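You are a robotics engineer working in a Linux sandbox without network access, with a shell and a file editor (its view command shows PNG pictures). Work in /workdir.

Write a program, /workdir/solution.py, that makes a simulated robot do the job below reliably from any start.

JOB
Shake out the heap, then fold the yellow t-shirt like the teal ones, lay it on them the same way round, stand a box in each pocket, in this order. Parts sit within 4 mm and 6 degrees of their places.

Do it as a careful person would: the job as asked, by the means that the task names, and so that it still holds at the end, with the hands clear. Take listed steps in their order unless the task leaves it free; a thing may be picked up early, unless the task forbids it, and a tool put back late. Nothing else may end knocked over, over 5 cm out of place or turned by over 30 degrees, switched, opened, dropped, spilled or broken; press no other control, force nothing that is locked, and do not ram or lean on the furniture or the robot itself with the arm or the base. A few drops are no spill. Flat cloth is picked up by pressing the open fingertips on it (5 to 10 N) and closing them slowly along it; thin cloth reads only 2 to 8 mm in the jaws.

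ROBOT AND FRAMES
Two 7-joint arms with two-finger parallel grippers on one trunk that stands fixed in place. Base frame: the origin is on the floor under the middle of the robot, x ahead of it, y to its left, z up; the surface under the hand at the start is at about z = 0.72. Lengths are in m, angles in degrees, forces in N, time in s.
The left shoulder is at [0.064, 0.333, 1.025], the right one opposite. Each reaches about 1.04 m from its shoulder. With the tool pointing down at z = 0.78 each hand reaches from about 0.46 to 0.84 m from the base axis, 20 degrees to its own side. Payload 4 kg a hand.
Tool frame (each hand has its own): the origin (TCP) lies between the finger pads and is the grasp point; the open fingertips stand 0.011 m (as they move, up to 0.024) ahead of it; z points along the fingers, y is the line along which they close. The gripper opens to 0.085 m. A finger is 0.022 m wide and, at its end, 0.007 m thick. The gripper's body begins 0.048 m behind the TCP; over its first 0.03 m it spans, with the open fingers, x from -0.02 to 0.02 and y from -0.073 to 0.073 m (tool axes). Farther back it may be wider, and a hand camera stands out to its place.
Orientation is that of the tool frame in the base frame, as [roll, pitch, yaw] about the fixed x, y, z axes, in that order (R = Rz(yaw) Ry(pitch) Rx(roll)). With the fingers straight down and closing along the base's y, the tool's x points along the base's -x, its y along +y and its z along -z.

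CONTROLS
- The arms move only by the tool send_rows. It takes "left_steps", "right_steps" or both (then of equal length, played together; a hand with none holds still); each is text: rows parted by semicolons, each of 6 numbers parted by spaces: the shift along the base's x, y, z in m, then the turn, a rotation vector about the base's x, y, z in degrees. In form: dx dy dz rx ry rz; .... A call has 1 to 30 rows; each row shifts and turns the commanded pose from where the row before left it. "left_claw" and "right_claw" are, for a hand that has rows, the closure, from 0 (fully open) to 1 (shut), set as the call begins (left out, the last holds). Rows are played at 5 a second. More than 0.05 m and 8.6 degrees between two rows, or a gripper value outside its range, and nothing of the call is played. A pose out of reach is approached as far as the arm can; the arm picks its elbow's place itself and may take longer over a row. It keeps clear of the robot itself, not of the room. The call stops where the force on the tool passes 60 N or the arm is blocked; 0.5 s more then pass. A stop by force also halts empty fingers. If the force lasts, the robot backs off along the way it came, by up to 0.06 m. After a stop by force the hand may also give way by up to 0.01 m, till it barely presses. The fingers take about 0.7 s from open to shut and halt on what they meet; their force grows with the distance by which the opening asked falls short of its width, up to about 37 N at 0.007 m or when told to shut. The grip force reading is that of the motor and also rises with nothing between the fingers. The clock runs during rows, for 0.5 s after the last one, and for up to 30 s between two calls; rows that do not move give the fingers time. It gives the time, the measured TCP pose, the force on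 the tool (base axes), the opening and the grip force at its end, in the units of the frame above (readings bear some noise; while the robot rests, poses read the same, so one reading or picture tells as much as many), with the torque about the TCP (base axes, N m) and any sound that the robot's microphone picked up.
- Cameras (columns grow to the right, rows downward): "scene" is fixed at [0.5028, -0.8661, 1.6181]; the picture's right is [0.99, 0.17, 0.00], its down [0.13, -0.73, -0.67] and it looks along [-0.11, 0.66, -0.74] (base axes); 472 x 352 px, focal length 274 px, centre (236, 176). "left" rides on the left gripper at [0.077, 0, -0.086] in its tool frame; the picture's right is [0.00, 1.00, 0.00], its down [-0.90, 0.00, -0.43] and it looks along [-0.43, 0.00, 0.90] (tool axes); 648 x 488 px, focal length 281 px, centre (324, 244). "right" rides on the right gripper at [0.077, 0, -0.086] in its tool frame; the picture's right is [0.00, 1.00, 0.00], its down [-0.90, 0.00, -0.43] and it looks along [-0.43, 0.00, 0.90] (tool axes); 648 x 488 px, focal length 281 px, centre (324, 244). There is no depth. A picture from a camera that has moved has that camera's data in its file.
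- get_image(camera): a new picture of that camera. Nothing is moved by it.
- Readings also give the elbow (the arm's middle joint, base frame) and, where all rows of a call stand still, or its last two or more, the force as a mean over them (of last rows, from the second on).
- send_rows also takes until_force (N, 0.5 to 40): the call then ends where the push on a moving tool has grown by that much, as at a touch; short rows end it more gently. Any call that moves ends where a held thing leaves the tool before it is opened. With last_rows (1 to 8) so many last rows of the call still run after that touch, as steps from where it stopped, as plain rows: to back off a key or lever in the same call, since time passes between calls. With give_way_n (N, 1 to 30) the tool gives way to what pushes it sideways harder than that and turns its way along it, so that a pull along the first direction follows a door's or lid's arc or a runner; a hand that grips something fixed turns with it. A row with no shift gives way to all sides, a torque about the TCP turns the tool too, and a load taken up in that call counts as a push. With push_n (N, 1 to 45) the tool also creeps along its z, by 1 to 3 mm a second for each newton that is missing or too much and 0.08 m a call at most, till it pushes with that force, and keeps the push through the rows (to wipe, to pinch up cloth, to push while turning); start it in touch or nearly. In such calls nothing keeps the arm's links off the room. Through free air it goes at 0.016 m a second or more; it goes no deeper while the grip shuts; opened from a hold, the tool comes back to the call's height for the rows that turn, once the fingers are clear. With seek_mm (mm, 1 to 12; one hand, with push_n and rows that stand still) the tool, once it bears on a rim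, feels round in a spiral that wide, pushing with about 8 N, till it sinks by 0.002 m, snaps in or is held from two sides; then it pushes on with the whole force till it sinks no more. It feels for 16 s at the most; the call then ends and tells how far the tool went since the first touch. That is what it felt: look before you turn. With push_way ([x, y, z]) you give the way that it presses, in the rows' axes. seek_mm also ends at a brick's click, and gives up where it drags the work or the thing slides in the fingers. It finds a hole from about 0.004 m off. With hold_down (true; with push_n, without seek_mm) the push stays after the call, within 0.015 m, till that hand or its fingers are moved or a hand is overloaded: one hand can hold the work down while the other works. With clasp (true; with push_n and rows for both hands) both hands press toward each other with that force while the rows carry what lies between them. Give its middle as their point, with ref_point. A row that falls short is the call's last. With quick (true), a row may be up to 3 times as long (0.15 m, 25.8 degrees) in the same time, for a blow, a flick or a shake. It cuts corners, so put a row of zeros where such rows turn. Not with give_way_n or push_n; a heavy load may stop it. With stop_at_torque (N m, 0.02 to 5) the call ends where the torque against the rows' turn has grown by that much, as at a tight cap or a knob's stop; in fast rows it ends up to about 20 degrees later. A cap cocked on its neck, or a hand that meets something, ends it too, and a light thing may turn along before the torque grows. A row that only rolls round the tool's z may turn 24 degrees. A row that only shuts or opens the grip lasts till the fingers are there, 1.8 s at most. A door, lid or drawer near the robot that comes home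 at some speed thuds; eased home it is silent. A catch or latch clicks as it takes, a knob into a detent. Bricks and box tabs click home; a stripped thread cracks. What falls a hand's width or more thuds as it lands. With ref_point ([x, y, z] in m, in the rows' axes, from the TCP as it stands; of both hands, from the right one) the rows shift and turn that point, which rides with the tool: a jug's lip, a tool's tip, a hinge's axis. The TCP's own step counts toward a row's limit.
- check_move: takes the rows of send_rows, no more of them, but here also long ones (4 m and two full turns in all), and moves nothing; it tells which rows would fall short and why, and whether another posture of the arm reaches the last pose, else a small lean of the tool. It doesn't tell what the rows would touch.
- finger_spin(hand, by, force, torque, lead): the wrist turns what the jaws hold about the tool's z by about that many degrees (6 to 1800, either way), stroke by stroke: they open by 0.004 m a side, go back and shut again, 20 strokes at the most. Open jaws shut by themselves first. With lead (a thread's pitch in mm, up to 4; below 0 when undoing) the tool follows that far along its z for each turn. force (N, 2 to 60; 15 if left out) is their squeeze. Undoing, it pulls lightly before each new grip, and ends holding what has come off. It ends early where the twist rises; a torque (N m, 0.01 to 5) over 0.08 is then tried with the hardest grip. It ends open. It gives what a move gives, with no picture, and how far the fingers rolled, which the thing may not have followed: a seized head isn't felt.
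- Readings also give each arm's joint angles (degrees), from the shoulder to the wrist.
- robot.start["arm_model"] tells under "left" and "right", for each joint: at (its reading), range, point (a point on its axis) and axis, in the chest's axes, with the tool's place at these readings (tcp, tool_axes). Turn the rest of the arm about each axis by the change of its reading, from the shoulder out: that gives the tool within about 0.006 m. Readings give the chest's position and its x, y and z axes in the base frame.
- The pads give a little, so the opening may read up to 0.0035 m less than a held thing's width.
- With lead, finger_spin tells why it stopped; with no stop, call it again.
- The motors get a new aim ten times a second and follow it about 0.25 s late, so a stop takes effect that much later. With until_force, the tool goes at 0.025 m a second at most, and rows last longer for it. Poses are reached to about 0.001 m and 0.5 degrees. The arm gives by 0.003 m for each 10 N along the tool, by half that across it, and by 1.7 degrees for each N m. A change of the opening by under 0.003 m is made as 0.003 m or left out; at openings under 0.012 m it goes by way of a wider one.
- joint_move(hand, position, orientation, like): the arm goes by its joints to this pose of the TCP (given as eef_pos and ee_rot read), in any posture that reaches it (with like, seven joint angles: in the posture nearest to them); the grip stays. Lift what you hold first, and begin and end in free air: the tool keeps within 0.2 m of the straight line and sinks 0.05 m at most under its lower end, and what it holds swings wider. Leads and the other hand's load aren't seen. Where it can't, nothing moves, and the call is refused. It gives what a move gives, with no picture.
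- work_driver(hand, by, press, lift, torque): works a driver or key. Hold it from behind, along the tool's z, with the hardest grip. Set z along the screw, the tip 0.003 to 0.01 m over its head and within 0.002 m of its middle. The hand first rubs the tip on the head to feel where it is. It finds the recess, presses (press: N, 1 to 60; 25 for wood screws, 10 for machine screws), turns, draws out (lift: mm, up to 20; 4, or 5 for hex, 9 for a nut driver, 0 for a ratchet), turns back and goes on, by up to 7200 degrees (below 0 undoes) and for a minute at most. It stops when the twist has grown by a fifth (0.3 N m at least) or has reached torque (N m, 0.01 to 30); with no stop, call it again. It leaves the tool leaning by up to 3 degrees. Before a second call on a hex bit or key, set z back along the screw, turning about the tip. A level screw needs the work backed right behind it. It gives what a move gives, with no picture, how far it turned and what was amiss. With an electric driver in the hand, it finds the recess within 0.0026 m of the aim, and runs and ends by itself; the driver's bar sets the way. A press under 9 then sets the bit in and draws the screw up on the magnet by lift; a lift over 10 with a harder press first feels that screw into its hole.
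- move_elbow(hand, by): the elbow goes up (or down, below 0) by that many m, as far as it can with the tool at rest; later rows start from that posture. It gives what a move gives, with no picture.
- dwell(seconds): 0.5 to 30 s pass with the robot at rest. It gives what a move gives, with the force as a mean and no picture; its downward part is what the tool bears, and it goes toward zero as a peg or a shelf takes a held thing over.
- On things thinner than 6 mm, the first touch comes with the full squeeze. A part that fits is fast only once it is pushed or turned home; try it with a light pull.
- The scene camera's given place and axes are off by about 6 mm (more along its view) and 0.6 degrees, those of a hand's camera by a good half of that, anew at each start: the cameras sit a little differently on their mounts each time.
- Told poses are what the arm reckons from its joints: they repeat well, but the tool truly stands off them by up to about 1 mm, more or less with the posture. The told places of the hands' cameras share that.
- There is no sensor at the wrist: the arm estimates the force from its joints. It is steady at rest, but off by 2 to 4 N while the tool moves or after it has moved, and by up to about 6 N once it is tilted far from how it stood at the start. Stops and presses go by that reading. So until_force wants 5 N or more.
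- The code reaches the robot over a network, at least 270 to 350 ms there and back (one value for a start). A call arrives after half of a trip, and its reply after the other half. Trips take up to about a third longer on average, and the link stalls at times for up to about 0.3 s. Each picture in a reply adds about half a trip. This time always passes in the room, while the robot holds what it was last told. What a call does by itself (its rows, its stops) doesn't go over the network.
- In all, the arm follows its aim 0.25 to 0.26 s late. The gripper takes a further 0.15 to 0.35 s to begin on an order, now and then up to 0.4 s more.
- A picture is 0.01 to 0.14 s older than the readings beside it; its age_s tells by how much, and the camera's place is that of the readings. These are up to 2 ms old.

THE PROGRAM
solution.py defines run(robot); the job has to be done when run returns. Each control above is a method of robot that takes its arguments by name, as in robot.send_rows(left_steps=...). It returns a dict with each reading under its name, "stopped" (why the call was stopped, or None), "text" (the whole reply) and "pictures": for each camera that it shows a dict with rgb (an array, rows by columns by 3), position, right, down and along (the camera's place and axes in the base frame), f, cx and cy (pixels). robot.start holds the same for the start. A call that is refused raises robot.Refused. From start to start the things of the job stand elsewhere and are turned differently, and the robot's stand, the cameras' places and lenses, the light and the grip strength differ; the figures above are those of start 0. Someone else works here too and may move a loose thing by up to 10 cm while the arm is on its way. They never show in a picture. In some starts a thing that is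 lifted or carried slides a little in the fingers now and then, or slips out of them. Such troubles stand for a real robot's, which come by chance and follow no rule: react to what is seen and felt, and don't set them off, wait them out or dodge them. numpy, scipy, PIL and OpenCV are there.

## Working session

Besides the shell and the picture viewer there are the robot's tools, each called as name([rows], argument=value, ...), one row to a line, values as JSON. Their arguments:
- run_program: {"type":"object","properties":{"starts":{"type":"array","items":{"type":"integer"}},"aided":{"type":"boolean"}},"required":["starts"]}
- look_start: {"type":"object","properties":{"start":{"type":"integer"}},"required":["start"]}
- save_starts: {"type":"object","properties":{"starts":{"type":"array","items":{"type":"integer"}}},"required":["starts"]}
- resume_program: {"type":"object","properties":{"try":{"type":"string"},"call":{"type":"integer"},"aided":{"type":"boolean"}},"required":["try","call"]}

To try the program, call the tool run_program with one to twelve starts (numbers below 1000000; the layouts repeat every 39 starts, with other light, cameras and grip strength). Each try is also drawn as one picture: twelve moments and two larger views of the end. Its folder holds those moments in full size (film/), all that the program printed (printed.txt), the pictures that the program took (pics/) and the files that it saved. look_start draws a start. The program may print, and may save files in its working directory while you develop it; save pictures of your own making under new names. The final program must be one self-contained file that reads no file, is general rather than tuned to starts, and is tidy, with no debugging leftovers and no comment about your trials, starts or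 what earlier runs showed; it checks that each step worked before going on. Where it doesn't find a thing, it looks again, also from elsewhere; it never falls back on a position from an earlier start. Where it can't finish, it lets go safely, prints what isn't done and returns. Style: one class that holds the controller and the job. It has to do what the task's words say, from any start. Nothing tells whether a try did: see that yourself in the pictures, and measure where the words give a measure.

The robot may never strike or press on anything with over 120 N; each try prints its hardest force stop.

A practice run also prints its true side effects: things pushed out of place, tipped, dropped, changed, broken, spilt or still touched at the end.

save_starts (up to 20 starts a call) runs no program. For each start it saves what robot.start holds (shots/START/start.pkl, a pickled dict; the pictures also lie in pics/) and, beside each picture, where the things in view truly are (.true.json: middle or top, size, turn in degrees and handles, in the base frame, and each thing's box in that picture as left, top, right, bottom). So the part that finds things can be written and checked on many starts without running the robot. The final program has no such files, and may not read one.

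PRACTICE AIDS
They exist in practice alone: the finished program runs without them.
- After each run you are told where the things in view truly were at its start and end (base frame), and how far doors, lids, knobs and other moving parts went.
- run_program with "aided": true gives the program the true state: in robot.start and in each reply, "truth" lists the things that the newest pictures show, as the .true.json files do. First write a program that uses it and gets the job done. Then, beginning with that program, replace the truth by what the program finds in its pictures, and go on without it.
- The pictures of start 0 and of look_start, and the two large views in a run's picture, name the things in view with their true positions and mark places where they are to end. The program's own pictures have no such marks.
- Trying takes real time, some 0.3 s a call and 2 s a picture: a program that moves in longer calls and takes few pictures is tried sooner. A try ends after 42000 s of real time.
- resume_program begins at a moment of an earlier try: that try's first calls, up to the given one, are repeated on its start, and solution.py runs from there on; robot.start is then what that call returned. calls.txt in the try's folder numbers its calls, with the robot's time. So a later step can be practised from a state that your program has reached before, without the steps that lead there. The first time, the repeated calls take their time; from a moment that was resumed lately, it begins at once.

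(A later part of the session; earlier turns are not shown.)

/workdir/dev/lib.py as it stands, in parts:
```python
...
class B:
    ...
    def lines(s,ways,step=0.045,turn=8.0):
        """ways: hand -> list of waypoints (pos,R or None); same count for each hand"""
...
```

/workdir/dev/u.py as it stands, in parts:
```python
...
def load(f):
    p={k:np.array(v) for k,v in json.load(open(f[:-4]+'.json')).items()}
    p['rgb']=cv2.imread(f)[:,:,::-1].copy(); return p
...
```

```bash
mkdir -p /workdir/dev/src; cd /workdir/dev/src; cat > a_core.py <<'E'
"""Shake out and fold the yellow t-shirt, lay it on the teal pile, stand a box in each pocket."""
from types import SimpleNamespace

import cv2
import numpy as np
from scipy import ndimage
from scipy.spatial.transform import Rotation

HANDS = ("left", "right")
SIDE = {"left": 1, "right": -1}
OTHER = {"left": "right", "right": "left"}
X, Y, Z = np.eye(3)
TABLE = 0.72

# The robot
SHOULDER = {h: np.array([0.062, 0.332 * SIDE[h], 1.025]) for h in HANDS}
UPPER_ARM, FOREARM, WRIST = 0.4208, 0.3143, 0.3095
CAMERA = np.array([0.077, 0.0, -0.086])
MAX_OPENING = 0.085
TIP = 0.022                 # from the TCP to the ends of nearly shut fingers
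CLEAR_ROWS = 285            # below this row a hand camera sees its own fingers

# The shirt
BODY_HALF_WIDTH, BODY_LENGTH = 0.16, 0.44


class Job:
    """The controller of both arms, the seeing, and the steps of the job."""

    class Failed(Exception):
        """A step did not do what it should."""

    def __init__(self, robot):
        self.robot = robot
        self.now = dict(robot.start)

    # ------------------------------------------------------------------ geometry

    @staticmethod
    def way(azimuth):
        return np.array([np.cos(np.radians(azimuth)), np.sin(np.radians(azimuth)), 0.0])

    @staticmethod
    def azimuth(v):
        return np.degrees(np.arctan2(v[1], v[0]))

    @staticmethod
    def unit(v):
        return v / np.linalg.norm(v)

    @staticmethod
    def wrap(angle, period=360):
        return (angle + period / 2) % period - period / 2

    @staticmethod
    def at(point, z):
        return np.array([point[0], point[1], z])

    @staticmethod
    def slant(toward, angle):
        """The direction that leans from straight down toward a level direction."""
        return np.sin(np.radians(angle)) * toward - np.cos(np.radians(angle)) * Z

    @staticmethod
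    def frame(angles):
        """Tool axes for (yaw, tilt, lean). The jaws close along yaw + 90 degrees; tilt lifts
        that line out of the level, and lean swings the fingertips about it, toward yaw."""
        return Rotation.from_euler("ZXY", np.asarray(angles) * [1, 1, -1], degrees=True).as_matrix() * [-1, 1, -1]

    @staticmethod
    def finger_drop(axes, opening):
        """How far the lowest corner of the fingertips lies under the TCP."""
        ahead = 0.0235 - 0.0125 * (opening / MAX_OPENING) ** 2.6
        return -axes[..., 2, 2] * ahead + abs(axes[..., 2, 0]) * 0.011 + abs(axes[..., 2, 1]) * (opening / 2 + 0.004)

    @staticmethod
    def posture(hand, tcp, axes):
        """Shoulder-to-wrist distance, wrist bend and wrist roll with the elbow up."""
        def dot(a, b):
            return (a * b).sum(-1, keepdims=True)

        along = axes[..., 2]
        arm = tcp - WRIST * along - SHOULDER[hand]
        distance = np.linalg.norm(arm, axis=-1, keepdims=True)
        out = arm / distance
        up = Z - out * out[..., 2:]
        up /= np.linalg.norm(up, axis=-1, keepdims=True) + 1e-9
        span = np.clip(distance, 0.15, UPPER_ARM + FOREARM - 1e-4)
        foot = (UPPER_ARM ** 2 - FOREARM ** 2 + span ** 2) / (2 * span)
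        fore = (out * (span - foot) - up * np.sqrt(UPPER_ARM ** 2 - foot ** 2)) / FOREARM
        bend = np.degrees(np.arccos(np.clip(dot(fore, along), -1, 1)))
        roll = np.degrees(np.arctan2(-dot(fore, axes[..., 1]), dot(fore, axes[..., 0])))
        return distance[..., 0], bend[..., 0], roll[..., 0]

    def strain(self, hand, tcp, axes):
        """Zero where the arm reaches the pose with room to spare and the camera clears the table."""
        distance, bend, roll = self.posture(hand, tcp, axes)
        camera_height = (tcp + axes @ CAMERA)[..., 2] - TABLE
        excess = (1000 * (distance - 0.708), 1000 * (0.262 - distance), 3 * (bend - 108),
                  abs(roll) - 160, 1000 * (0.052 - camera_height))
        return sum(np.maximum(e, 0) for e in excess)

    def plan(self, hand, points, closing, slack=0, camera=None):
        """Poses that take the fingertips through points of (place, wished finger direction[, turn]).

        The jaws close along the azimuth `closing`, give or take `slack`, and stand level at the first
        point. Each pose leans from the wish no more than the arm's reach demands."""
        tilt, lean = (g.ravel() for g in np.meshgrid(np.arange(-60, 61, 3.0), np.arange(-66, 67, 3.0)))
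        best = (np.inf, None)
        for offset in np.arange(-slack, slack + 1, 15.0):
            for flip in (-90, 90):
                yaw, poses = closing + offset + flip, []
                total = 0.5 * abs(offset) + (40 if camera is not None and self.way(yaw) @ camera > 0 else 0)
                for i, (place, wish, *turn) in enumerate(points):
                    angles = np.c_[np.full_like(tilt, yaw + sum(turn)), tilt, lean]
                    axes = self.frame(angles)
                    tcp = place - TIP * axes[..., 2]
                    tcp[:, 2] = place[2] + self.finger_drop(axes, 0)
                    cost = np.degrees(np.arccos(np.clip(axes[..., 2] @ wish, -1, 1))) / len(points)
                    cost += 20 * self.strain(hand, tcp, axes)
                    if i == 0:
                        cost += 4 * abs(tilt - np.degrees(np.arcsin(wish @ self.way(yaw + 90))))
                    k = np.argmin(cost)
                    total += cost[k] + 0.02 * abs(self.posture(hand, tcp[k], axes[k])[2]) / len(points)
                    poses.append(np.r_[tcp[k], angles[k]])
                if total < best[0]:
                    best = (total, poses)
        return best[1]

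    def view_pose(self, hand, target, distance, slope=12):
        """The pose from which the hand's camera sees the target in the clear part of its picture."""
        for more in range(0, 40, 3):
            heading = self.azimuth(target - SHOULDER[hand]) * min(more / 9, 1)
            angles = np.array([heading + 180, 0, -(slope + more + 10)])
            axes = self.frame(angles)
            tcp = target - distance * self.slant(self.way(heading), slope + more) - axes @ CAMERA
            if self.strain(hand, tcp, axes) == 0:
                break
        return np.r_[tcp, angles]

    # ------------------------------------------------------------------ moving

    def pose(self, hand):
        """The hand's pose as x, y, z, yaw, tilt, lean."""
        axes = Rotation.from_euler("xyz", self.now[hand + "_ee_rot"], degrees=True).as_matrix()
        angles = Rotation.from_matrix(axes * [-1, 1, -1]).as_euler("ZXY", degrees=True) * [1, 1, -1]
        return np.r_[self.now[hand + "_eef_pos"], angles]

    def shifted(self, hand, shift):
        return self.pose(hand) + np.r_[shift, 0, 0, 0]

    def fingertips(self, hand):
        pose = self.pose(hand)
        return pose[:3] + TIP * self.frame(pose[3:])[:, 2]

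    def gap(self, hand):
        return self.now[hand + "_finger_gap"]

    def unwound(self, hand, pose):
        """The same pose with its yaw within the wrist's one turn."""
        pose = np.array(pose, float)
        wrist = pose[:3] - WRIST * self.frame(pose[3:])[:, 2]
        neutral = 180 + np.clip(self.azimuth(wrist - SHOULDER[hand]), -100, 100)
        pose[3] = neutral + self.wrap(pose[3] - neutral)
        return pose

    def send(self, rows, openings=None, **options):
        """Plays rows of any number. Returns why they were stopped, or None."""
        claws = {h + "_claw": float(np.clip(1 - w / MAX_OPENING, 0, 1)) for h, w in (openings or {}).items()}
        for first in range(0, len(next(iter(rows.values()))), 30):
            steps = {h + "_steps": ";".join(" ".join(f"{v:.5f}" for v in row) for row in r[first:first + 30])
                     for h, r in rows.items()}
            self.now.update(self.robot.send_rows(**steps, **claws, **options))
            if self.now["stopped"]:
                break
        return self.now["stopped"]

    def move(self, ways, openings=None, step=0.045, rest=0, **options):
        """Takes the hands through their lists of poses together, in straight lines."""
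        tracks = {h: [self.unwound(h, self.pose(h))] for h in ways}
        for goals in zip(*ways.values()):
            legs = {h: (tracks[h][-1], self.unwound(h, goal)) for h, goal in zip(ways, goals)}
            count = int(max(max(np.linalg.norm((b - a)[:3]) / step, self.turn_bound(b - a) / 8.2)
                            for a, b in legs.values())) + 1
            for h, (a, b) in legs.items():
                tracks[h] += [a + (b - a) * (i + 1) / count for i in range(count)]
        rows = {}
        for h, track in tracks.items():
            track = np.array(track + track[-1:] * rest)
            turned = Rotation.from_matrix(self.frame(track[:, 3:]))
            rows[h] = np.c_[np.diff(track[:, :3], axis=0), (turned[1:] * turned[:-1].inv()).as_rotvec(degrees=True)]
        return self.send(rows, openings, **options)

    @staticmethod
    def turn_bound(change):
        """No turn that changes yaw, tilt and lean by this much is larger."""
        yaw, tilt, lean = abs(change[3:])
        return np.hypot(tilt, yaw + lean)

    def go(self, ways, openings=None, **options):
        """A move that has to get through."""
        stopped = self.move(ways, openings, **options)
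        if stopped:
            raise self.Failed(f"a move was stopped: {stopped}")

    def jaws(self, openings, rows=1):
        self.send({h: np.zeros((rows, 6)) for h in openings}, openings)

    def swing_to(self, hand, pose):
        """Goes to a pose by the joints, ending with the elbow up and the wrist unwound."""
        axes = self.frame(pose[3:])
        _, bend, roll = self.posture(hand, pose[:3], axes)
        heading = self.azimuth(pose[:3] - WRIST * axes[:, 2] - SHOULDER[hand])
        like = [-SIDE[hand] * heading, 35, 0, 80, 0, bend, SIDE[hand] * roll]
        try:
            self.now.update(self.robot.joint_move(
                hand=hand, position=pose[:3].tolist(), like=[float(v) for v in like],
                orientation=Rotation.from_matrix(axes).as_euler("xyz", degrees=True).tolist()))
        except self.robot.Refused:
            self.go({hand: [pose]})

    # ------------------------------------------------------------------ seeing

    def picture(self, camera):
        """A new picture, with its colours measured against the pale table."""
        picture = SimpleNamespace(**self.robot.get_image(camera=camera)["pictures"][camera])
        return self.balanced(picture)

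    @staticmethod
    def balanced(picture):
        for name in ("position", "right", "down", "along"):
            setattr(picture, name, np.array(getattr(picture, name), float))
        colour = cv2.GaussianBlur(np.asarray(picture.rgb, np.float32), (0, 0), 0.7) + 4
        sample = colour[:CLEAR_ROWS:4, ::4].reshape(-1, 3)
        pale = (sample.max(1) < 1.35 * sample.min(1)) & (sample.mean(1) >= np.percentile(sample.mean(1), 60))
        picture.colour = colour / np.median(sample[pale] if pale.any() else sample, axis=0)
        return picture

    @staticmethod
    def project(picture, points):
        """Columns and rows at which points appear."""
        ray = points - picture.position
        depth = np.maximum(ray @ picture.along, 1e-3)
        return np.stack([ray @ picture.right / depth * picture.f + picture.cx - 0.5,
                         ray @ picture.down / depth * picture.f + picture.cy - 0.5], -1)

    def sample(self, picture, points):
        """The colours at a grid of points; black outside the picture."""
        pixels = self.project(picture, points).astype(np.float32)
        return cv2.remap(picture.colour, pixels[..., 0], pixels[..., 1], cv2.INTER_LINEAR)

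    def top_view(self, picture, centre, half, cell=0.002):
        """The picture as seen from straight above, on the level of centre: (points, colours)."""
        ticks = np.arange(-half, half, cell)
        points = centre + ticks[:, None, None] * X + ticks[None, :, None] * Y
        return points, self.sample(picture, points)

    @staticmethod
    def is_yellow(c):
        return (c[..., 2] < 0.62 * c[..., 1]) & (c[..., 0] > 1.03 * c[..., 1]) & (c[..., 0] < 1.45 * c[..., 1])

    @staticmethod
    def is_teal(c):
        return (c[..., 0] < 0.62 * c[..., 1]) & (abs(c[..., 2] - 1.05 * c[..., 1]) < 0.2 * c[..., 1])

    def patch(self, picture, test, centre, half=0.5, least=0.008):
        """The largest patch of a colour on the level of centre, or None."""
        cell = 0.002
        points, colour = self.top_view(picture, centre, half, cell)
        mask = ndimage.binary_opening(ndimage.binary_closing(test(colour), iterations=2), iterations=1)
        labels, count = ndimage.label(ndimage.binary_fill_holes(mask))
        if count == 0:
            return None
        mask = labels == 1 + np.argmax(np.bincount(labels.ravel())[1:])
        if mask.sum() * cell ** 2 < least:
            return None
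        rim = cv2.findContours(mask.astype(np.uint8), cv2.RETR_EXTERNAL, cv2.CHAIN_APPROX_NONE)[0][0][:, 0]
        outline = self.resampled(points[rim[:, 1], rim[:, 0]], cell)
        pixels = self.project(picture, outline)
        whole = pixels.min() > 5 and pixels[:, 0].max() < 2 * picture.cx - 5 and pixels[:, 1].max() < CLEAR_ROWS + 5
        return SimpleNamespace(points=points[mask], colour=colour[mask], outline=outline, whole=whole,
                               centre=points[mask].mean(0), area=mask.sum() * cell ** 2)

    @staticmethod
    def resampled(outline, spacing):
        """A closed outline, smoothed, anticlockwise, with evenly spaced points."""
        outline = ndimage.gaussian_filter1d(outline, 1.0, axis=0, mode="wrap")
        if np.cross(outline, np.roll(outline, -1, axis=0))[:, 2].sum() < 0:
            outline = outline[::-1]
        closed = np.vstack([outline, outline[:1]])
        run = np.r_[0, np.cumsum(np.linalg.norm(np.diff(closed, axis=0), axis=1))]
        ticks = np.arange(0, run[-1], spacing)
        return np.stack([np.interp(ticks, run, closed[:, k]) for k in range(3)], -1)

    @staticmethod
    def corners(patch, arm=0.024, bluntest=140):
        """The outline's outward corners: where, how sharp, and which way is inward."""
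        outline, k = patch.outline, int(arm / 0.002)
        back, ahead = np.roll(outline, k, axis=0) - outline, np.roll(outline, -k, axis=0) - outline
        angle = np.degrees(np.arctan2(np.cross(ahead, back)[:, 2], (ahead * back).sum(1))) % 360
        peaks = (angle <= ndimage.minimum_filter1d(angle, 2 * k + 1, mode="wrap")) & (angle < bluntest)
        inward = (back + ahead) / (np.linalg.norm(back + ahead, axis=1, keepdims=True) + 1e-9)
        return [SimpleNamespace(index=i, place=outline[i], angle=angle[i], inward=inward[i])
                for i in np.flatnonzero(peaks)]

    def find_hem(self, shirt):
        """The shirt's frame from its hem, a straight edge between two straight sides, or None."""
        outline = shirt.outline
        rolled = np.vstack([outline] * 3)
        best = None
        candidates = self.corners(shirt, arm=0.04, bluntest=135)
        for a in candidates:
            for b in candidates:
                run = (b.index - a.index) % len(outline)
                if not 0.22 < np.linalg.norm(b.place - a.place) < 0.345 or run > 190:
                    continue
                i, j = a.index + len(outline), a.index + len(outline) + run
                edges = [self.fit_line(e) for e in (rolled[i - 90:i - 25], rolled[i + 20:j - 20], rolled[j + 25:j + 90])]
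                first, hem, second = edges
                if max(abs(first.way @ hem.way), abs(second.way @ hem.way)) > 0.4 or first.way @ second.way > -0.93:
                    continue
                ends = [self.crossing(first, hem), self.crossing(second, hem)]
                missing = [np.linalg.norm(outline - end, axis=1).min() for end in ends]
                rough = max(e.rough for e in edges)
                width = np.linalg.norm(ends[1] - ends[0])
                if rough < 0.008 and 0.265 < width < 0.35 and (best is None or rough < best.rough):
                    up = self.unit(second.way - first.way)
                    best = SimpleNamespace(ends=ends, missing=missing, rough=rough, width=width, up=up,
                                           across=np.cross(Z, up), origin=(ends[0] + ends[1]) / 2,
                                           skew=abs(up @ hem.way))
        return best

    @staticmethod
    def fit_line(points):
        middle = points.mean(0)
        way = np.linalg.svd(points - middle, full_matrices=False)[2][0]
        way = way * np.sign(way @ (points[-1] - points[0]))
        return SimpleNamespace(middle=middle, way=way, rough=abs((points - middle) @ np.cross(Z, way)).max())

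    @staticmethod
    def crossing(a, b):
        normal = np.cross(Z, b.way)
        return a.middle + a.way * ((b.middle - a.middle) @ normal) / (a.way @ normal)

    @staticmethod
    def local(points, frame):
        """Points as (across, up) in the shirt's frame."""
        return (points - frame.origin) @ frame.across, (points - frame.origin) @ frame.up

    def body_cover(self, shirt, hem):
        """The share of a flat shirt's body that the patch covers, on its poorer side."""
        u, v = self.local(shirt.points, hem)
        inside = (abs(u) < 0.15) & (v > 0.01) & (v < np.minimum(0.41, 0.44 - 0.4 * abs(u)))
        whole = 0.075 * 0.40 + 0.075 * 0.385
        return min((inside & (u * side > 0)).sum() for side in (1, -1)) * 0.002 ** 2 / whole

    def print_share(self, shirt, frame, low, high):
        """The share of a band down the shirt's middle that is printed rather than plain."""
        u, v = self.local(shirt.points, frame)
        band = shirt.colour[(abs(u) < 0.06) & (v > low) & (v < high)]
        if len(band) == 0:
            return 0.0
        blueness = band[:, 2] / band[:, 1]
        return float(np.mean(blueness > np.median(blueness) + 0.1))
E
cd ..; cat > off.py <<'E'
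import sys,types,json,glob,cv2,numpy as np
from types import SimpleNamespace as NS
def mod(*parts):
    m=types.ModuleType('m'); exec(compile(''.join(open('/workdir/dev/src/'+p).read() for p in parts),'src','exec'),m.__dict__); return m
def pic(J,f):
    p=NS(**json.load(open(f[:-4]+'.json'))); p.rgb=cv2.imread(f)[:,:,::-1].copy(); return J.balanced(p)
def things(s): return json.load(open(f'/workdir/shots/{s%39}/pics/000_scene.true.json'))['things']
def tray(s): return np.array([t for t in things(s) if t['name']=='prize tray'][0]['centre'])
def canvas(J,p,c,half=0.3,res=0.002):
    pts,col=J.top_view(p,np.array(c,float),half,res); im=np.clip(col*200,0,255).astype('u1')[::-1,::-1,::-1].copy(); n=im.shape[0]
    return im,lambda q:(int(round(n-1-(q[1]-c[1]+half)/res)),int(round(n-1-(q[0]-c[0]+half)/res)))
def grid(ims,k):
    z=ims[0]*0; ims=ims+[z]*(-len(ims)%k); cv2.imwrite('/workdir/dev/a.png',np.vstack([np.hstack(ims[i:i+k]) for i in range(0,len(ims),k)]))
E
cat > t1.py <<'E'
from off import *
m=mod('a_core.py'); J=m.Job(NS(start={}))
ims=[]
for d in sorted(glob.glob('../runs/008_start*'))+sorted(glob.glob('../runs/007_start*')):
    s=int(d.split('start')[1]); t=tray(s); c=[t[0]+0.04,t[1]+0.45,0.722]
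    for f in sorted(glob.glob(d+'/pics/*left.png'))[1:3]:
        p=pic(J,f); sh=J.patch(p,J.is_yellow,np.array(c)); h=J.find_hem(sh); im,px=canvas(J,p,c,0.3,0.0025)
        for k in J.corners(sh): cv2.circle(im,px(k.place),2,(255,0,0),-1)
        txt=d[8:11]+' '+str(s)
        if h:
            for e in h.ends: cv2.circle(im,px(e),3,(0,0,255),1)
            cv2.line(im,px(h.origin),px(h.origin+0.44*h.up),(0,0,255),1)
            txt+=' m%d,%d r%d w%d'%(*np.array(h.missing)*1000,h.rough*1000,h.width*1000)
            cv2.putText(im,'c%.3f p%.2f sk%.2f A%.3f'%(J.body_cover(sh,h),J.print_share(sh,h,0.15,0.35),h.skew,sh.area),(2,26),0,0.42,(0,0,160),1)
        cv2.putText(im,txt,(2,12),0,0.42,(0,0,160),1); ims.append(im)
grid(ims,8)
E
python3 t1.py
```

```text
(no output)
```

View /workdir/dev/a.png

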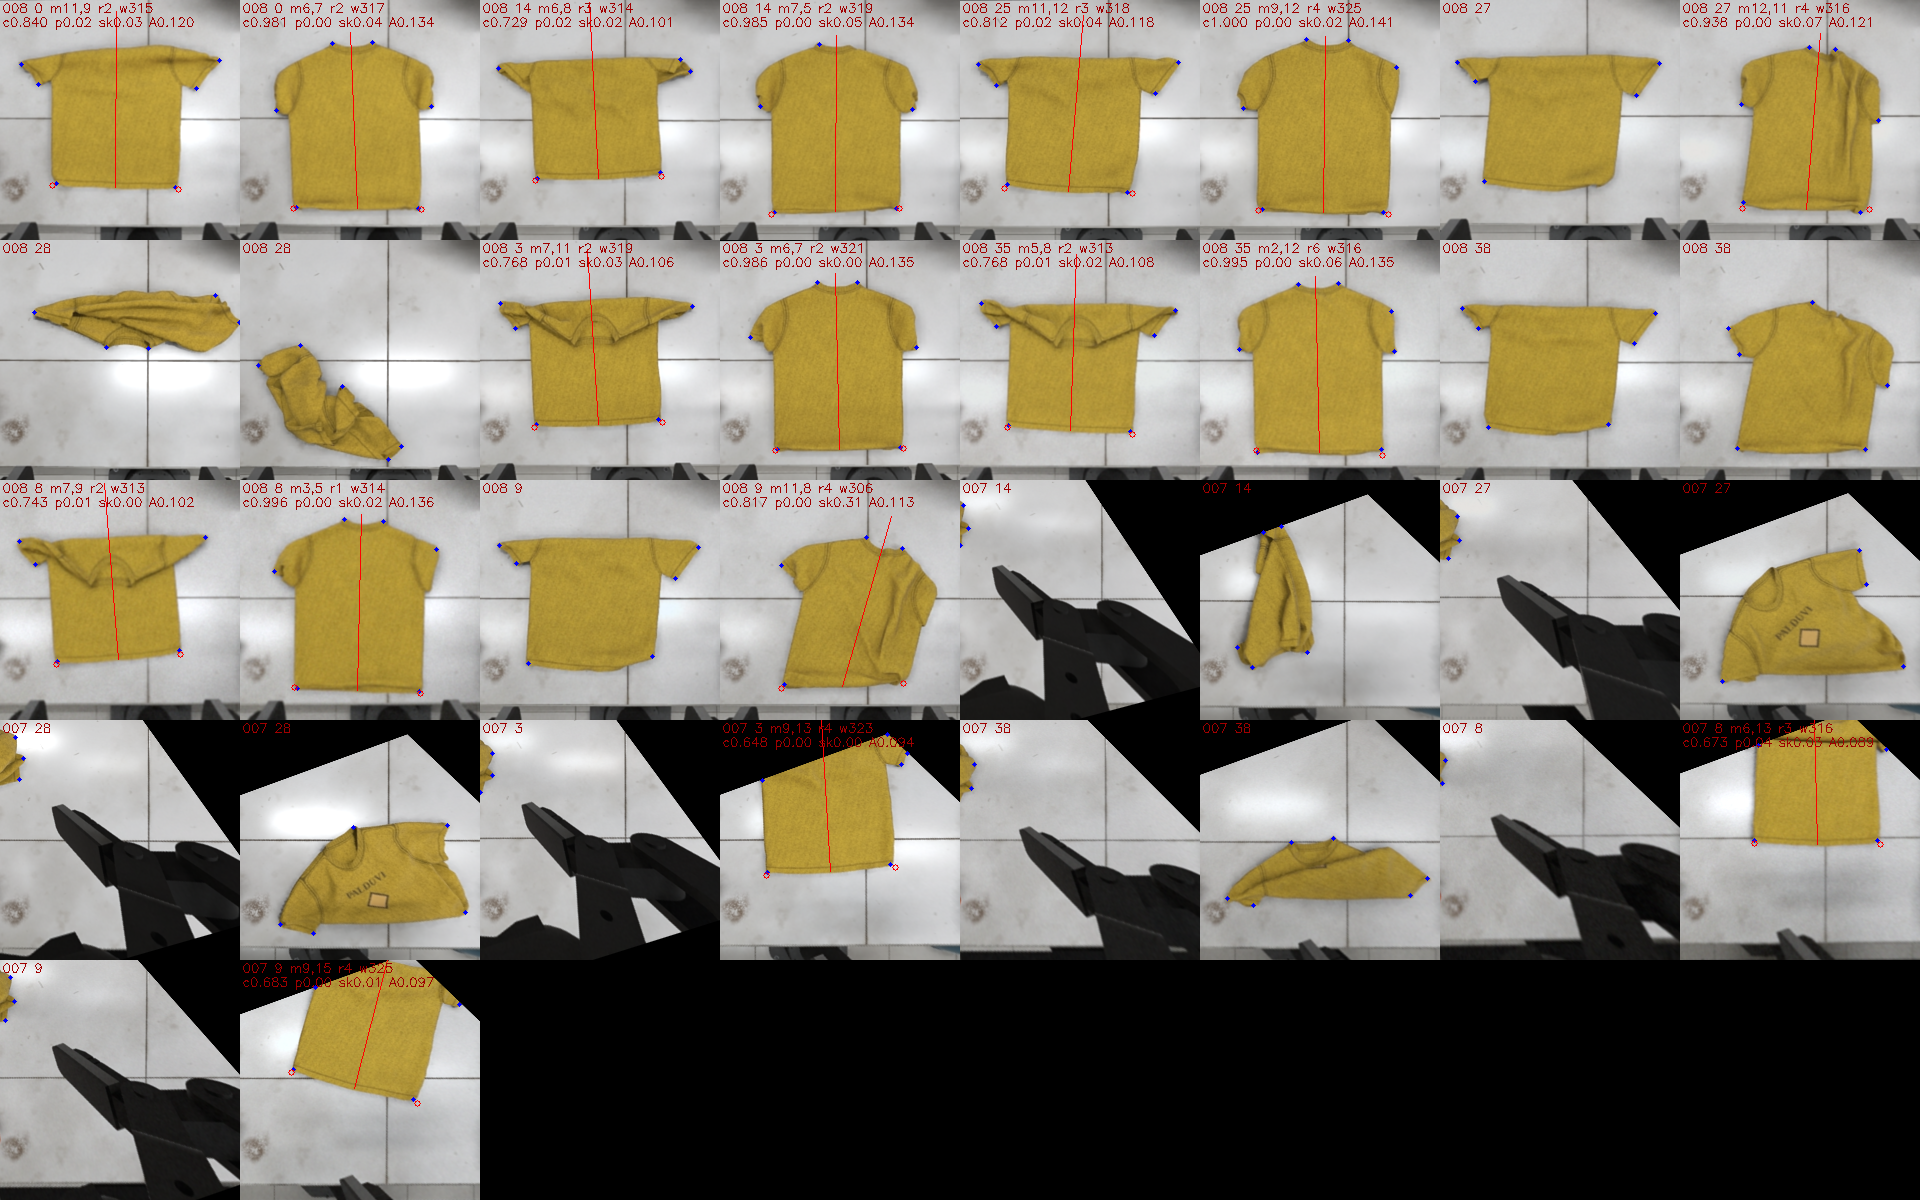

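```bash
cd /workdir/dev/src; cat > b_cloth.py <<'E'

    # ------------------------------------------------------------------ looking about

    def find_pile(self, near, distance):
        self.go({"right": [self.view_pose("right", near, distance, 6)]}, {"right": MAX_OPENING})
        return self.pile_in(self.picture("right"), near)

    def pile_in(self, picture, near):
        pile = self.patch(picture, self.is_teal, self.at(near, PILE_TOP), half=0.6, least=0.02)
        return pile if pile and pile.whole else None

    def survey(self):
        """Finds the pile, and from it the clear table on its left where the shirt is worked."""
        self.swing_to("left", self.view_pose("left", np.array([0.62, 0.35, TABLE]), 0.6))
        self.swing_to("right", self.view_pose("right", np.array([0.52, -0.33, TABLE]), 0.6))
        pile = self.pile_in(self.picture("right"), np.array([0.52, -0.33]))
        for spot in ((0.65, -0.3), (0.42, -0.3), (0.55, -0.1), (0.55, -0.55)):
            pile = pile or self.find_pile(self.at(spot, TABLE), 0.6)
        if pile is None:
            raise self.Failed("the teal pile is not to be seen")
        self.pile = pile.centre
        self.front = self.pile[0] - 0.25
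        self.near = float(np.clip(0.33, self.front + 0.005, self.front + 0.04))
        self.area = np.array([self.near + BODY_LENGTH / 2, self.pile[1] + 0.44, TABLE])

    def parked(self, hand):
        place = np.array([0.42, self.area[1] + 0.42 * SIDE[hand], 1.05])
        return self.plan(hand, [(place, -Z)], self.azimuth(place - SHOULDER[hand]) + 90)[0]

    def see_shirt(self):
        """The shirt from above. Looks where it should be, then round about, and centres it."""
        spots = [self.area + shift for shift in (0 * X, 0.15 * X + 0.25 * Y, -0.1 * X + 0.25 * Y, -0.25 * Y)]
        for _ in range(7):
            spot = spots.pop(0)
            self.go({"left": [self.view_pose("left", spot, 0.58)], "right": [self.parked("right")]},
                    dict.fromkeys(HANDS, MAX_OPENING))
            shirt = self.patch(self.picture("left"), self.is_yellow, spot + 0.003 * Z, half=0.7)
            if shirt and shirt.whole and np.linalg.norm(shirt.centre - spot) < 0.16:
                return shirt
            if shirt:
                spots.insert(0, self.at(shirt.centre, TABLE))
            if not spots:
                break
        raise self.Failed("the yellow shirt is not to be seen")

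    # ------------------------------------------------------------------ handling cloth

    def pinch(self, plans, inward, opening=0.035, level=TABLE):
        """Presses the open fingertips on the cloth at each plan's first pose and shuts them."""
        hands = list(plans)
        for attempt in range(3):
            ways = {}
            for h in hands:
                pose = plans[h][0] + np.r_[0.006 * attempt * inward[h], 0, 0, 0]
                pose[2] = level + 0.0015 - 0.0008 * attempt + self.finger_drop(self.frame(pose[3:]), opening)
                ways[h] = [pose + np.r_[height * Z, 0, 0, 0] for height in (0.02 if attempt else 0.08, 0.01, 0.003, 0)]
            if attempt:
                self.jaws(dict.fromkeys(hands, opening))
            self.go(ways, dict.fromkeys(hands, opening))
            self.note("press")
            self.jaws(dict.fromkeys(hands, 0))
            self.move({h: [self.shifted(h, 0.012 * Z)] for h in hands}, rest=1)
            self.note("pinched")
            hands = [h for h in hands if not self.holds(h)]
            if not hands:
                return
        raise self.Failed("the fingers did not catch the cloth")

    def holds(self, hand):
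        return 0.0011 < self.gap(hand) < 0.028

    def carry(self, ways, **options):
        self.go(ways, **options)
        if not all(self.holds(h) for h in ways):
            raise self.Failed("the cloth slipped from the fingers")

    def release(self, strokes):
        """Opens, strokes each edge down the given way, and rises."""
        self.jaws(dict.fromkeys(strokes, 0.03))
        self.go({h: [self.shifted(h, stroke + 0.004 * Z), self.shifted(h, stroke + 0.11 * Z)]
                 for h, stroke in strokes.items()}, step=0.03)

    def shake(self, hands):
        """Flicks what hangs from the hands up and down, and lets it come to rest."""
        flick = [[-0.04, 0, 0.08], [0, 0, 0], [0.04, 0, -0.08], [0, 0, 0]]
        rows = np.pad(np.array(flick * 2 + [[0, 0, 0]] * 3, float), ((0, 0), (0, 3)))
        if self.send(dict.fromkeys(hands, rows), quick=True) or not all(self.holds(h) for h in hands):
            raise self.Failed("the cloth slipped from the fingers")

    def stretch(self):
        """Draws the hands apart till the cloth between them is taut."""
        self.move({h: [self.shifted(h, 0.03 * SIDE[h] * Y)] for h in HANDS}, step=0.005, until_force=5)
        self.note("stretch")
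        self.carry({h: [self.shifted(h, -0.003 * SIDE[h] * Y)] for h in HANDS})

    def hang_and_drag(self, tip, toward):
        """Lifts the shirt by one tip, shakes it, and draws it out straight along the table."""
        middle = self.area
        grasp = self.at(tip.place + 0.022 * tip.inward, TABLE)
        hand = "left" if grasp[1] > self.area[1] - 0.12 else "right"
        line = [(0.23, 1.23), (0.20, 1.15), (-0.15, 0.80), (-0.235, TABLE + 0.015)]
        points = [(grasp, -Z), (self.at(0.75 * grasp + 0.25 * middle, 1.05), -Z), (self.at(middle, 1.25), -Z)]
        points += [(self.at(middle - y * toward * Y, z), -Z) for y, z in line]
        plan = self.plan(hand, points, self.azimuth(tip.inward) + 90, slack=45)
        if hand == "right":
            self.go({"left": [self.parked("left")]})
        self.pinch({hand: plan}, {hand: tip.inward})
        self.carry({hand: plan[1:3]})
        self.shake([hand])
        self.carry({hand: plan[3:]}, step=0.04)
        self.release({hand: 0.01 * toward * Y})

    def hang_and_lay(self, grasps, length, start, end, shake):
        """Lifts the shirt with both hands, stretches it, and lays it out from x = start to x = end."""
        span = np.linalg.norm(grasps["left"][0] - grasps["right"][0])
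        ahead = np.sign(end - start)
        rise = (grasps["left"][0] + grasps["right"][0]) / 2

        def plans(width):
            line = [((rise[0] + start) / 2, TABLE + 0.7 * length), (start, TABLE + length + 0.05),
                    (start, TABLE + length + 0.01), (end - 0.07 * ahead, TABLE + 0.06), (end, TABLE + 0.012)]
            found = {}
            for h, (place, _) in grasps.items():
                points = [(np.array([x, self.area[1] + SIDE[h] * width / 2, z]), -Z) for x, z in line]
                points[-1] = (points[-1][0], self.slant(-ahead * X, 15))
                found[h] = self.plan(h, [(self.at(place, TABLE), -Z)] + points, 0, camera=SIDE[h] * Y)
            return found

        plan = plans(span - 0.01)
        self.pinch(plan, {h: inward for h, (_, inward) in grasps.items()})
        self.carry({h: plan[h][1:3] for h in HANDS})
        self.stretch()
        if shake:
            self.shake(HANDS)
        wider = (self.fingertips("left") - self.fingertips("right"))[1] - (span - 0.01)
        self.note(f"span {span:.3f} wider {wider:.3f}")
        self.picture("scene")
        self.carry({h: [p + np.r_[SIDE[h] * wider / 2 * Y, 0, 0, 0] for p in plan[h][3:]] for h in HANDS}, step=0.04)
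        self.release(dict.fromkeys(HANDS, 0.03 * ahead * X))

    # ------------------------------------------------------------------ shaking out

    def best_tip(self, shirt):
        """The sharp corner that sticks out farthest."""
        tips = self.corners(shirt) or self.corners(shirt, bluntest=179)
        return max(tips, key=lambda t: np.linalg.norm(t.place - shirt.centre) + 0.0004 * (120 - max(t.angle, 80)))

    def lay_by_tips(self, first, second):
        tips = sorted((first, second), key=lambda t: -t.place[1])
        grasps = {h: (t.place + 0.02 * t.inward, t.inward) for h, t in zip(HANDS, tips)}
        self.hang_and_lay(grasps, 0.35, self.front, self.front + 0.39, shake=True)

    def lay_by_hem(self, hem, collar_near):
        ends = sorted(hem.ends, key=lambda e: -e[1])
        grasps = {}
        for h, end in zip(HANDS, ends):
            inward = self.unit(hem.origin - end)
            grasps[h] = (end + 0.02 * inward + 0.016 * hem.up, self.unit(inward + hem.up))
        near, far = self.near + 0.02, self.near + BODY_LENGTH - 0.02
        start, end = (near - 0.03, far) if collar_near else (far + 0.0, near)
        self.hang_and_lay(grasps, BODY_LENGTH - 0.02, start, end, shake=False)

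    def shake_out(self):
        """Works the shirt till it lies flat on its face. Returns the patch and its frame."""
        last = None
        collar_near = self.v["near"]
        toward = -1 if collar_near else 1
        for _ in range(self.v.get("turns", 9)):
            shirt = self.see_shirt()
            hem = self.find_hem(shirt)
            tips = self.corners(shirt)
            self.note(f"state last={last} area={shirt.area:.3f} " + (
                f"miss={np.round(hem.missing, 3)} rough={hem.rough:.3f} w={hem.width:.3f} skew={hem.skew:.2f} "
                f"cover={self.body_cover(shirt, hem):.3f} print={self.print_share(shirt, hem, 0.15, 0.35):.3f}" if hem else ""))
            try:
                if hem and self.body_cover(shirt, hem) > 0.965 and hem.skew < 0.09:
                    if self.print_share(shirt, hem, 0.15, 0.35) < 0.02:
                        return shirt, hem
                    collar_near = hem.up[0] > 0
                if hem and max(hem.missing) < 0.02 and abs(hem.up[0]) > 0.7:
                    self.lay_by_hem(hem, collar_near)
                    last = "hem"
                elif last == "drag" and len(tips) > 1:
                    held = max(tips, key=lambda t: toward * t.place[1])
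                    self.lay_by_tips(held, max(tips, key=lambda t: np.linalg.norm(t.place - held.place)))
                    last = "tips"
                elif last == "tips" and shirt.area > 0.095 and len(tips) > 1:
                    self.lay_by_tips(min(tips, key=lambda t: t.place[1]), max(tips, key=lambda t: t.place[1]))
                    last = "tips again"
                else:
                    tip = self.best_tip(shirt)
                    if last == "tips" and tips:
                        tip = min(tips, key=lambda t: t.place[0])
                    self.hang_and_drag(tip, toward)
                    last = "drag"
            except self.Failed as trouble:
                print(trouble)
                self.let_go()
                last = None
        raise self.Failed("the shirt would not lie flat")

    def let_go(self):
        """Lowers whatever cloth is still held onto the clear table, opens and rises."""
        holding = [h for h in HANDS if self.holds(h)]
        empty = [h for h in HANDS if h not in holding]
        if empty:
            self.move({h: [self.shifted(h, 0.05 * Z), self.parked(h)] for h in empty})
        if holding:
            middle = np.mean([self.fingertips(h) for h in holding], axis=0)
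            if middle[2] > TABLE + 0.08:
                shift = self.at(self.area - middle, 0)
                self.move({h: [self.shifted(h, shift), self.shifted(h, shift + (TABLE + 0.08 - middle[2]) * Z)]
                           for h in holding})
            self.jaws(dict.fromkeys(holding, 0.04))
            self.move({h: [self.shifted(h, 0.12 * Z)] for h in holding})

    # ------------------------------------------------------------------ folding

    def arc(self, grasp, landing, height, lean, side_lean=0 * X):
        """Fingertip points that turn a flap over from grasp to landing."""
        back = self.unit(self.at(grasp - landing, 0))
        points = []
        for share in np.linspace(0, 1, 9):
            place = grasp + (landing - grasp) * (1 - np.cos(np.pi * share)) / 2 + height * np.sin(np.pi * share) * Z
            points.append((place, self.unit(self.slant(back, lean * share) + side_lean)))
        return points

    def edge(self, shirt, frame, side, v, band=0.012):
        """How far the outline reaches to one side at the height v."""
        us, vs = self.local(shirt.outline, frame)
        there = abs(vs - v) < band
        if not there.any():
            raise self.Failed("the shirt is not where it was")
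        return (side * us[there]).max()

    def fold_side(self, shirt, frame, side, line):
        outward = side * frame.across
        spots = []
        for v, lands in ((0.028, 0.012), (0.32, 0.018)):
            u = self.edge(shirt, frame, side, v) - 0.012
            base = self.at(frame.origin + v * frame.up, TABLE)
            spots.append(self.arc(base + u * outward, base + (2 * line - u + 0.012) * outward + lands * Z,
                                  0.75 * (u - line), 45))
        spots.sort(key=lambda points: -points[0][0][0])
        far = "left" if outward[1] > 0 else "right"
        plans = {h: self.plan(h, points, self.azimuth(outward), slack=45, camera=X)
                 for h, points in zip((far, OTHER[far]), spots)}
        self.pinch(plans, dict.fromkeys(plans, -outward))
        self.carry({h: plan[1:] for h, plan in plans.items()})
        self.release(dict.fromkeys(plans, -0.025 * outward))

    def end(self, shirt, frame, sign, u, band=0.012):
        us, vs = self.local(shirt.outline, frame)
        there = abs(us - u) < band
        if not there.any():
            raise self.Failed("the shirt is not where it was")
        return sign * (sign * vs[there]).max()

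    def profile(self, shirt, frame):
        us, vs = self.local(shirt.outline, frame)
        ticks = np.arange(vs.min() + 0.02, vs.max() - 0.01, 0.04)
        self.note(f"v {vs.min():.3f} {vs.max():.3f} u+ {[int(1000 * self.edge(shirt, frame, 1, v)) for v in ticks]} u- {[int(1000 * self.edge(shirt, frame, -1, v)) for v in ticks]}")

    def fold_half(self, shirt, frame, sign):
        """Turns the collar end (sign 1) or the hem end (-1) over onto the other."""
        us, vs = self.local(shirt.outline, frame)
        low, high = self.end(shirt, frame, -1, 0, 0.06), vs.max()
        line = (low + high) / 2 + 0.004
        middle = np.median([self.edge(shirt, frame, 1, v) - self.edge(shirt, frame, -1, v) for v in (0.05, 0.15, 0.25, 0.35)]) / 2
        plans = {}
        for h in HANDS:
            u = middle + 0.06 * SIDE[h] * np.sign(frame.across[1])
            v = self.end(shirt, frame, sign, u, 0.004) - sign * 0.014
            base = self.at(frame.origin + u * frame.across, TABLE)
            points = self.arc(base + v * frame.up, base + (2 * line - v + sign * 0.015) * frame.up + 0.02 * Z,
                              0.7 * abs(v - line), 30, -0.2 * SIDE[h] * Y)
            plans[h] = self.plan(h, points, self.azimuth(frame.up), slack=15, camera=SIDE[h] * Y)
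        self.pinch(plans, dict.fromkeys(plans, -sign * frame.up), opening=0.045, level=TABLE + 0.001)
        self.carry({h: plan[1:] for h, plan in plans.items()})
        self.note("half")
        self.picture("scene")
        self.release(dict.fromkeys(plans, -0.03 * sign * frame.up))

    def fold(self, shirt, hem):
        us, vs = self.local(shirt.points, hem)
        neck = shirt.points[vs > vs.max() - 0.025].mean(0)
        up = self.unit(neck - hem.origin)
        frame = SimpleNamespace(origin=hem.origin, up=up, across=np.cross(Z, up))
        self.profile(shirt, frame)
        for side in (1, -1):
            self.fold_side(shirt, frame, side, 0.086)
            shirt = self.see_shirt()
            self.profile(shirt, frame)
        sign = self.v["over"]
        self.fold_half(shirt, frame, sign)
        shirt = self.see_shirt()
        self.profile(shirt, frame)
        return shirt, frame, sign

    def lay_on_pile(self, shirt, frame, sign):
        mode = self.v["carry"]
        us, vs = self.local(shirt.outline, frame)
        middle = (np.percentile(us, 5) + np.percentile(us, 95)) / 2
        length = self.end(shirt, frame, 1, middle, 0.06) - self.end(shirt, frame, -1, middle, 0.06)
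        held = -sign if mode < 3 else sign
        outward = held * frame.up
        opening = self.v.get("w", 0.06)
        hands = ("right",) if mode == 1 else HANDS
        hang = length - opening / 2
        ahead = 1 if mode < 3 else -1
        under_is_front = sign < 0
        facing = -X if (mode < 3) == under_is_front else X
        turn = self.wrap(self.azimuth(facing) - self.azimuth(outward))
        plans = {}
        for h in hands:
            offset = 0 if mode == 1 else 0.06 * SIDE[h]
            u = middle + offset * np.sign(frame.across[1])
            v = self.end(shirt, frame, held, u, 0.012) - held * (opening / 2 - 0.006)
            grasp = self.at(frame.origin + u * frame.across + v * frame.up, TABLE)
            side_lean = 0 * X if mode == 1 else -0.2 * SIDE[h] * Y
            foot = self.pile + offset * Y - ahead * length / 2 * X
            points = [(grasp, self.unit(self.slant(-outward, self.v.get("tilt", 8)) + side_lean)),
                      (grasp - 0.25 * hang * outward + 0.6 * hang * Z, -Z + side_lean),
                      (self.at(grasp - 0.6 * hang * outward, PILE_TOP + hang + 0.05), -Z + side_lean),
                      (foot - ahead * 0.015 * X + (hang + 0.05) * Z, -Z + side_lean, turn),
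                      (foot - ahead * 0.015 * X + (hang + 0.005) * Z, -Z + side_lean, turn),
                      (foot + ahead * 0.6 * hang * X + 0.6 * hang * Z, -Z + side_lean, turn),
                      (foot + ahead * 0.92 * hang * X + 0.25 * hang * Z, -Z + side_lean, turn),
                      (foot + ahead * hang * X + 0.012 * Z, self.unit(self.slant(-ahead * X, 10 if mode < 3 else 25) + side_lean), turn)]
            points = [(p[0], self.unit(p[1]), *p[2:]) for p in points]
            plans[h] = self.plan(h, points, self.azimuth(frame.up), camera=SIDE[h] * Y if mode > 1 else None)
        if mode == 1:
            self.go({"left": [self.parked("left")]})
        self.pinch(plans, dict.fromkeys(plans, -outward), opening=opening, level=TABLE + 0.001)
        self.carry({h: plan[1:3] for h, plan in plans.items()}, step=0.035)
        self.picture("scene")
        self.carry({h: plan[3:4] for h, plan in plans.items()}, step=0.035, rest=4)
        self.picture("scene")
        self.carry({h: plan[4:] for h, plan in plans.items()}, step=0.025)
        self.note("laid")
        self.picture("scene")
        self.release(dict.fromkeys(plans, 0.035 * ahead * X))
        self.go({"left": [self.parked("left")]})
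        for slope in (4, 40):
            self.go({"right": [self.view_pose("right", self.pile, 0.36, slope)]}, {"right": MAX_OPENING})
            self.picture("right")
        self.note("done")
E
sed -i 's/^BODY_HALF_WIDTH, BODY_LENGTH = 0.16, 0.44/BODY_HALF_WIDTH, BODY_LENGTH = 0.16, 0.44\nPILE_TOP = TABLE + 0.046/; s/abs(c\[..., 2\] - 1.05 \* c\[..., 1\]) < 0.2 \*/abs(c[..., 2] - 1.05 * c[..., 1]) < 0.13 */' a_core.py
cat > z_dev.py <<'E'

import time
_LOG=open('log.txt','w')
def print(*a):
    _LOG.write(' '.join(str(x) for x in a)+'\n'); _LOG.flush()
KEYS={(-0.047, 0.536): 0, (0.01, 0.445): 1, (0.2, 0.506): 2, (0.042, 0.401): 3, (0.012, 0.524): 4, (0.072, 0.533): 5, (-0.071, 0.522): 6, (-0.01, 0.455): 7, (0.005, 0.472): 8, (0.039, 0.489): 9, (0.009, 0.47): 10, (0.063, 0.451): 11, (0.074, 0.523): 12, (0.065, 0.47): 13, (-0.041, 0.434): 14, (0.039, 0.44): 15, (-0.017, 0.471): 16, (0.019, 0.491): 17, (-0.008, 0.472): 18, (0.05, 0.449): 19, (0.041, 0.488): 20, (-0.079, 0.208): 21, (-0.003, 0.499): 22, (0.087, 0.497): 23, (0.002, 0.47): 24, (0.026, 0.421): 25, (-0.032, 0.334): 26, (0.015, 0.464): 27, (0.08, 0.499): 28, (0.066, 0.458): 29, (-0.003, 0.545): 30, (-0.051, 0.468): 31, (0.115, 0.452): 32, (0.021, 0.519): 33, (0.071, 0.527): 34, (0.058, 0.494): 35, (0.021, 0.497): 36, (-0.029, 0.523): 37, (0.0, 0.448): 38}
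class Spy:
    def __init__(s,r): s.r=r; s.start=r.start; s.Refused=r.Refused; s.n=0; s.truth=r.start.get('truth')
    def __getattr__(s,k):
        def f(**a):
            s.n+=1; o=getattr(s.r,k)(**a)
            if k=='get_image':
                s.truth=o.get('truth'); T=[t for t in s.truth or [] if t['name'].startswith('yellow')]
                print('  #%d pic'%s.n,a['camera'],*([ 'open',T[0]['lies_open'],'top',T[0]['top_z'],'neck',T[0]['neck'],'own',T[0]['own_corners']] if T else []))
            else:
                odd=[q[:60] for q in o if 'out of reach' in q or 'short' in q]
                if odd or o['stopped']: print('  #%d !!'%s.n,odd,o['stopped'])
            return o
        return f
class Dev(Job):
    def note(s,tag):
        o=s.now; print('#%d t=%.0f'%(s.robot.n,o['time']),tag,*['| %s %s F%s gap %.4f'%(h[0],np.round(s.pose(h)*[1e3,1e3,1e3,1,1,1]).astype(int).tolist(),np.round(o[h+'_wrist_force']).astype(int).tolist(),o[h+'_finger_gap']) for h in HANDS if o[h+'_finger_gap']<0.07])
def which(o): return min(KEYS.items(),key=lambda kv:abs(kv[0][0]-o['left_eef_pos'][1])+abs(kv[0][1]-o['right_eef_pos'][0]))[1]
E
cat > x1.py <<'E'
def run(robot):
    j=Dev(Spy(robot)); n=which(robot.start)
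    V={3:(0,1,1),8:(0,1,1),14:(0,1,1),27:(0,-1,1),9:(1,-1,1),25:(1,-1,1),28:(1,-1,1),13:(1,-1,2),35:(1,-1,2),38:(1,-1,3),0:(1,1,1),20:(1,1,2)}[n]
    j.v=dict(near=V[0],over=V[1],carry=V[2],turns=7)
    j.v.update({8:dict(tilt=25),25:dict(tilt=25),14:dict(w=0.08),28:dict(w=0.045)}.get(n,{}))
    print('start',n,j.v)
    try:
        j.survey(); print('pile',j.pile); j.lay_on_pile(*j.fold(*j.shake_out()))
    except j.Failed as e:
        print('FAILED',e); j.let_go()
E
cd ..; cat > mk.sh <<'E'
#!/bin/bash
cd /workdir/dev/src; cat "$@" > /workdir/solution.py; python3 -m py_compile /workdir/solution.py
E
cat > fake.py <<'E'
from off import *
import pickle
from scipy.spatial.transform import Rotation as Rot
class Fake:
    class Refused(Exception): pass
    def __init__(s,n): s.start={k:v for k,v in pickle.load(open(f'/workdir/shots/{n}/start.pkl','rb')).items() if k!='pictures'}; s.o=dict(s.start); s.o['stopped']=None; s.bad=[]; s.rows=0; s.tag=''
    def joint_move(s,hand,position,orientation,like):
        s.o[hand+'_eef_pos']=position; s.o[hand+'_ee_rot']=orientation; return dict(s.o)
    def get_image(s,camera): return {'pictures':{camera:None}}
    def send_rows(s,**a):
        for h in('left','right'):
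            if h+'_steps' not in a: continue
            R=Rot.from_euler('xyz',s.o[h+'_ee_rot'],degrees=True); p=np.array(s.o[h+'_eef_pos']); rows=np.array([[float(v) for v in r.split()] for r in a[h+'_steps'].split(';')])
            assert len(rows)<=30
            if 'until_force' in a: rows=rows[:2]
            for r in rows:
                k=3 if a.get('quick') else 1
                assert np.linalg.norm(r[:3])<=0.05*k and np.linalg.norm(r[3:])<=8.6*k,r
                p=p+r[:3]; R=Rot.from_rotvec(r[3:],degrees=True)*R
                d,b,ro=s.J.posture(h,p,R.as_matrix())
                if d>0.728 or d<0.245 or b>118 or abs(ro)>172: s.bad.append((s.tag,h,np.round(p,2).tolist(),round(float(d),3),int(b),int(ro)))
            s.o[h+'_eef_pos']=p; s.o[h+'_ee_rot']=R.as_euler('xyz',degrees=True)
            if h+'_claw' in a: s.o[h+'_finger_gap']=max(0.003,0.085*(1-a[h+'_claw']))
        s.rows+=len(rows); s.o['time']=s.rows*0.2
        return dict(s.o)
def shape(J,poly,o,up):
    ac=np.cross([0,0,1.],up); P=np.array([o+u*ac+v*up for u,v in poly]); out=J.resampled(np.vstack([np.linspace(a,b,60) for a,b in zip(P,np.roll(P,-1,0))]),0.002)
    return NS(outline=out,points=out,centre=out.mean(0)),NS(origin=o,up=up,across=ac,ends=[o+0.16*ac,o-0.16*ac])
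E
cat > t2.py <<'E'
from fake import *
import os,time; os.chdir('/tmp')
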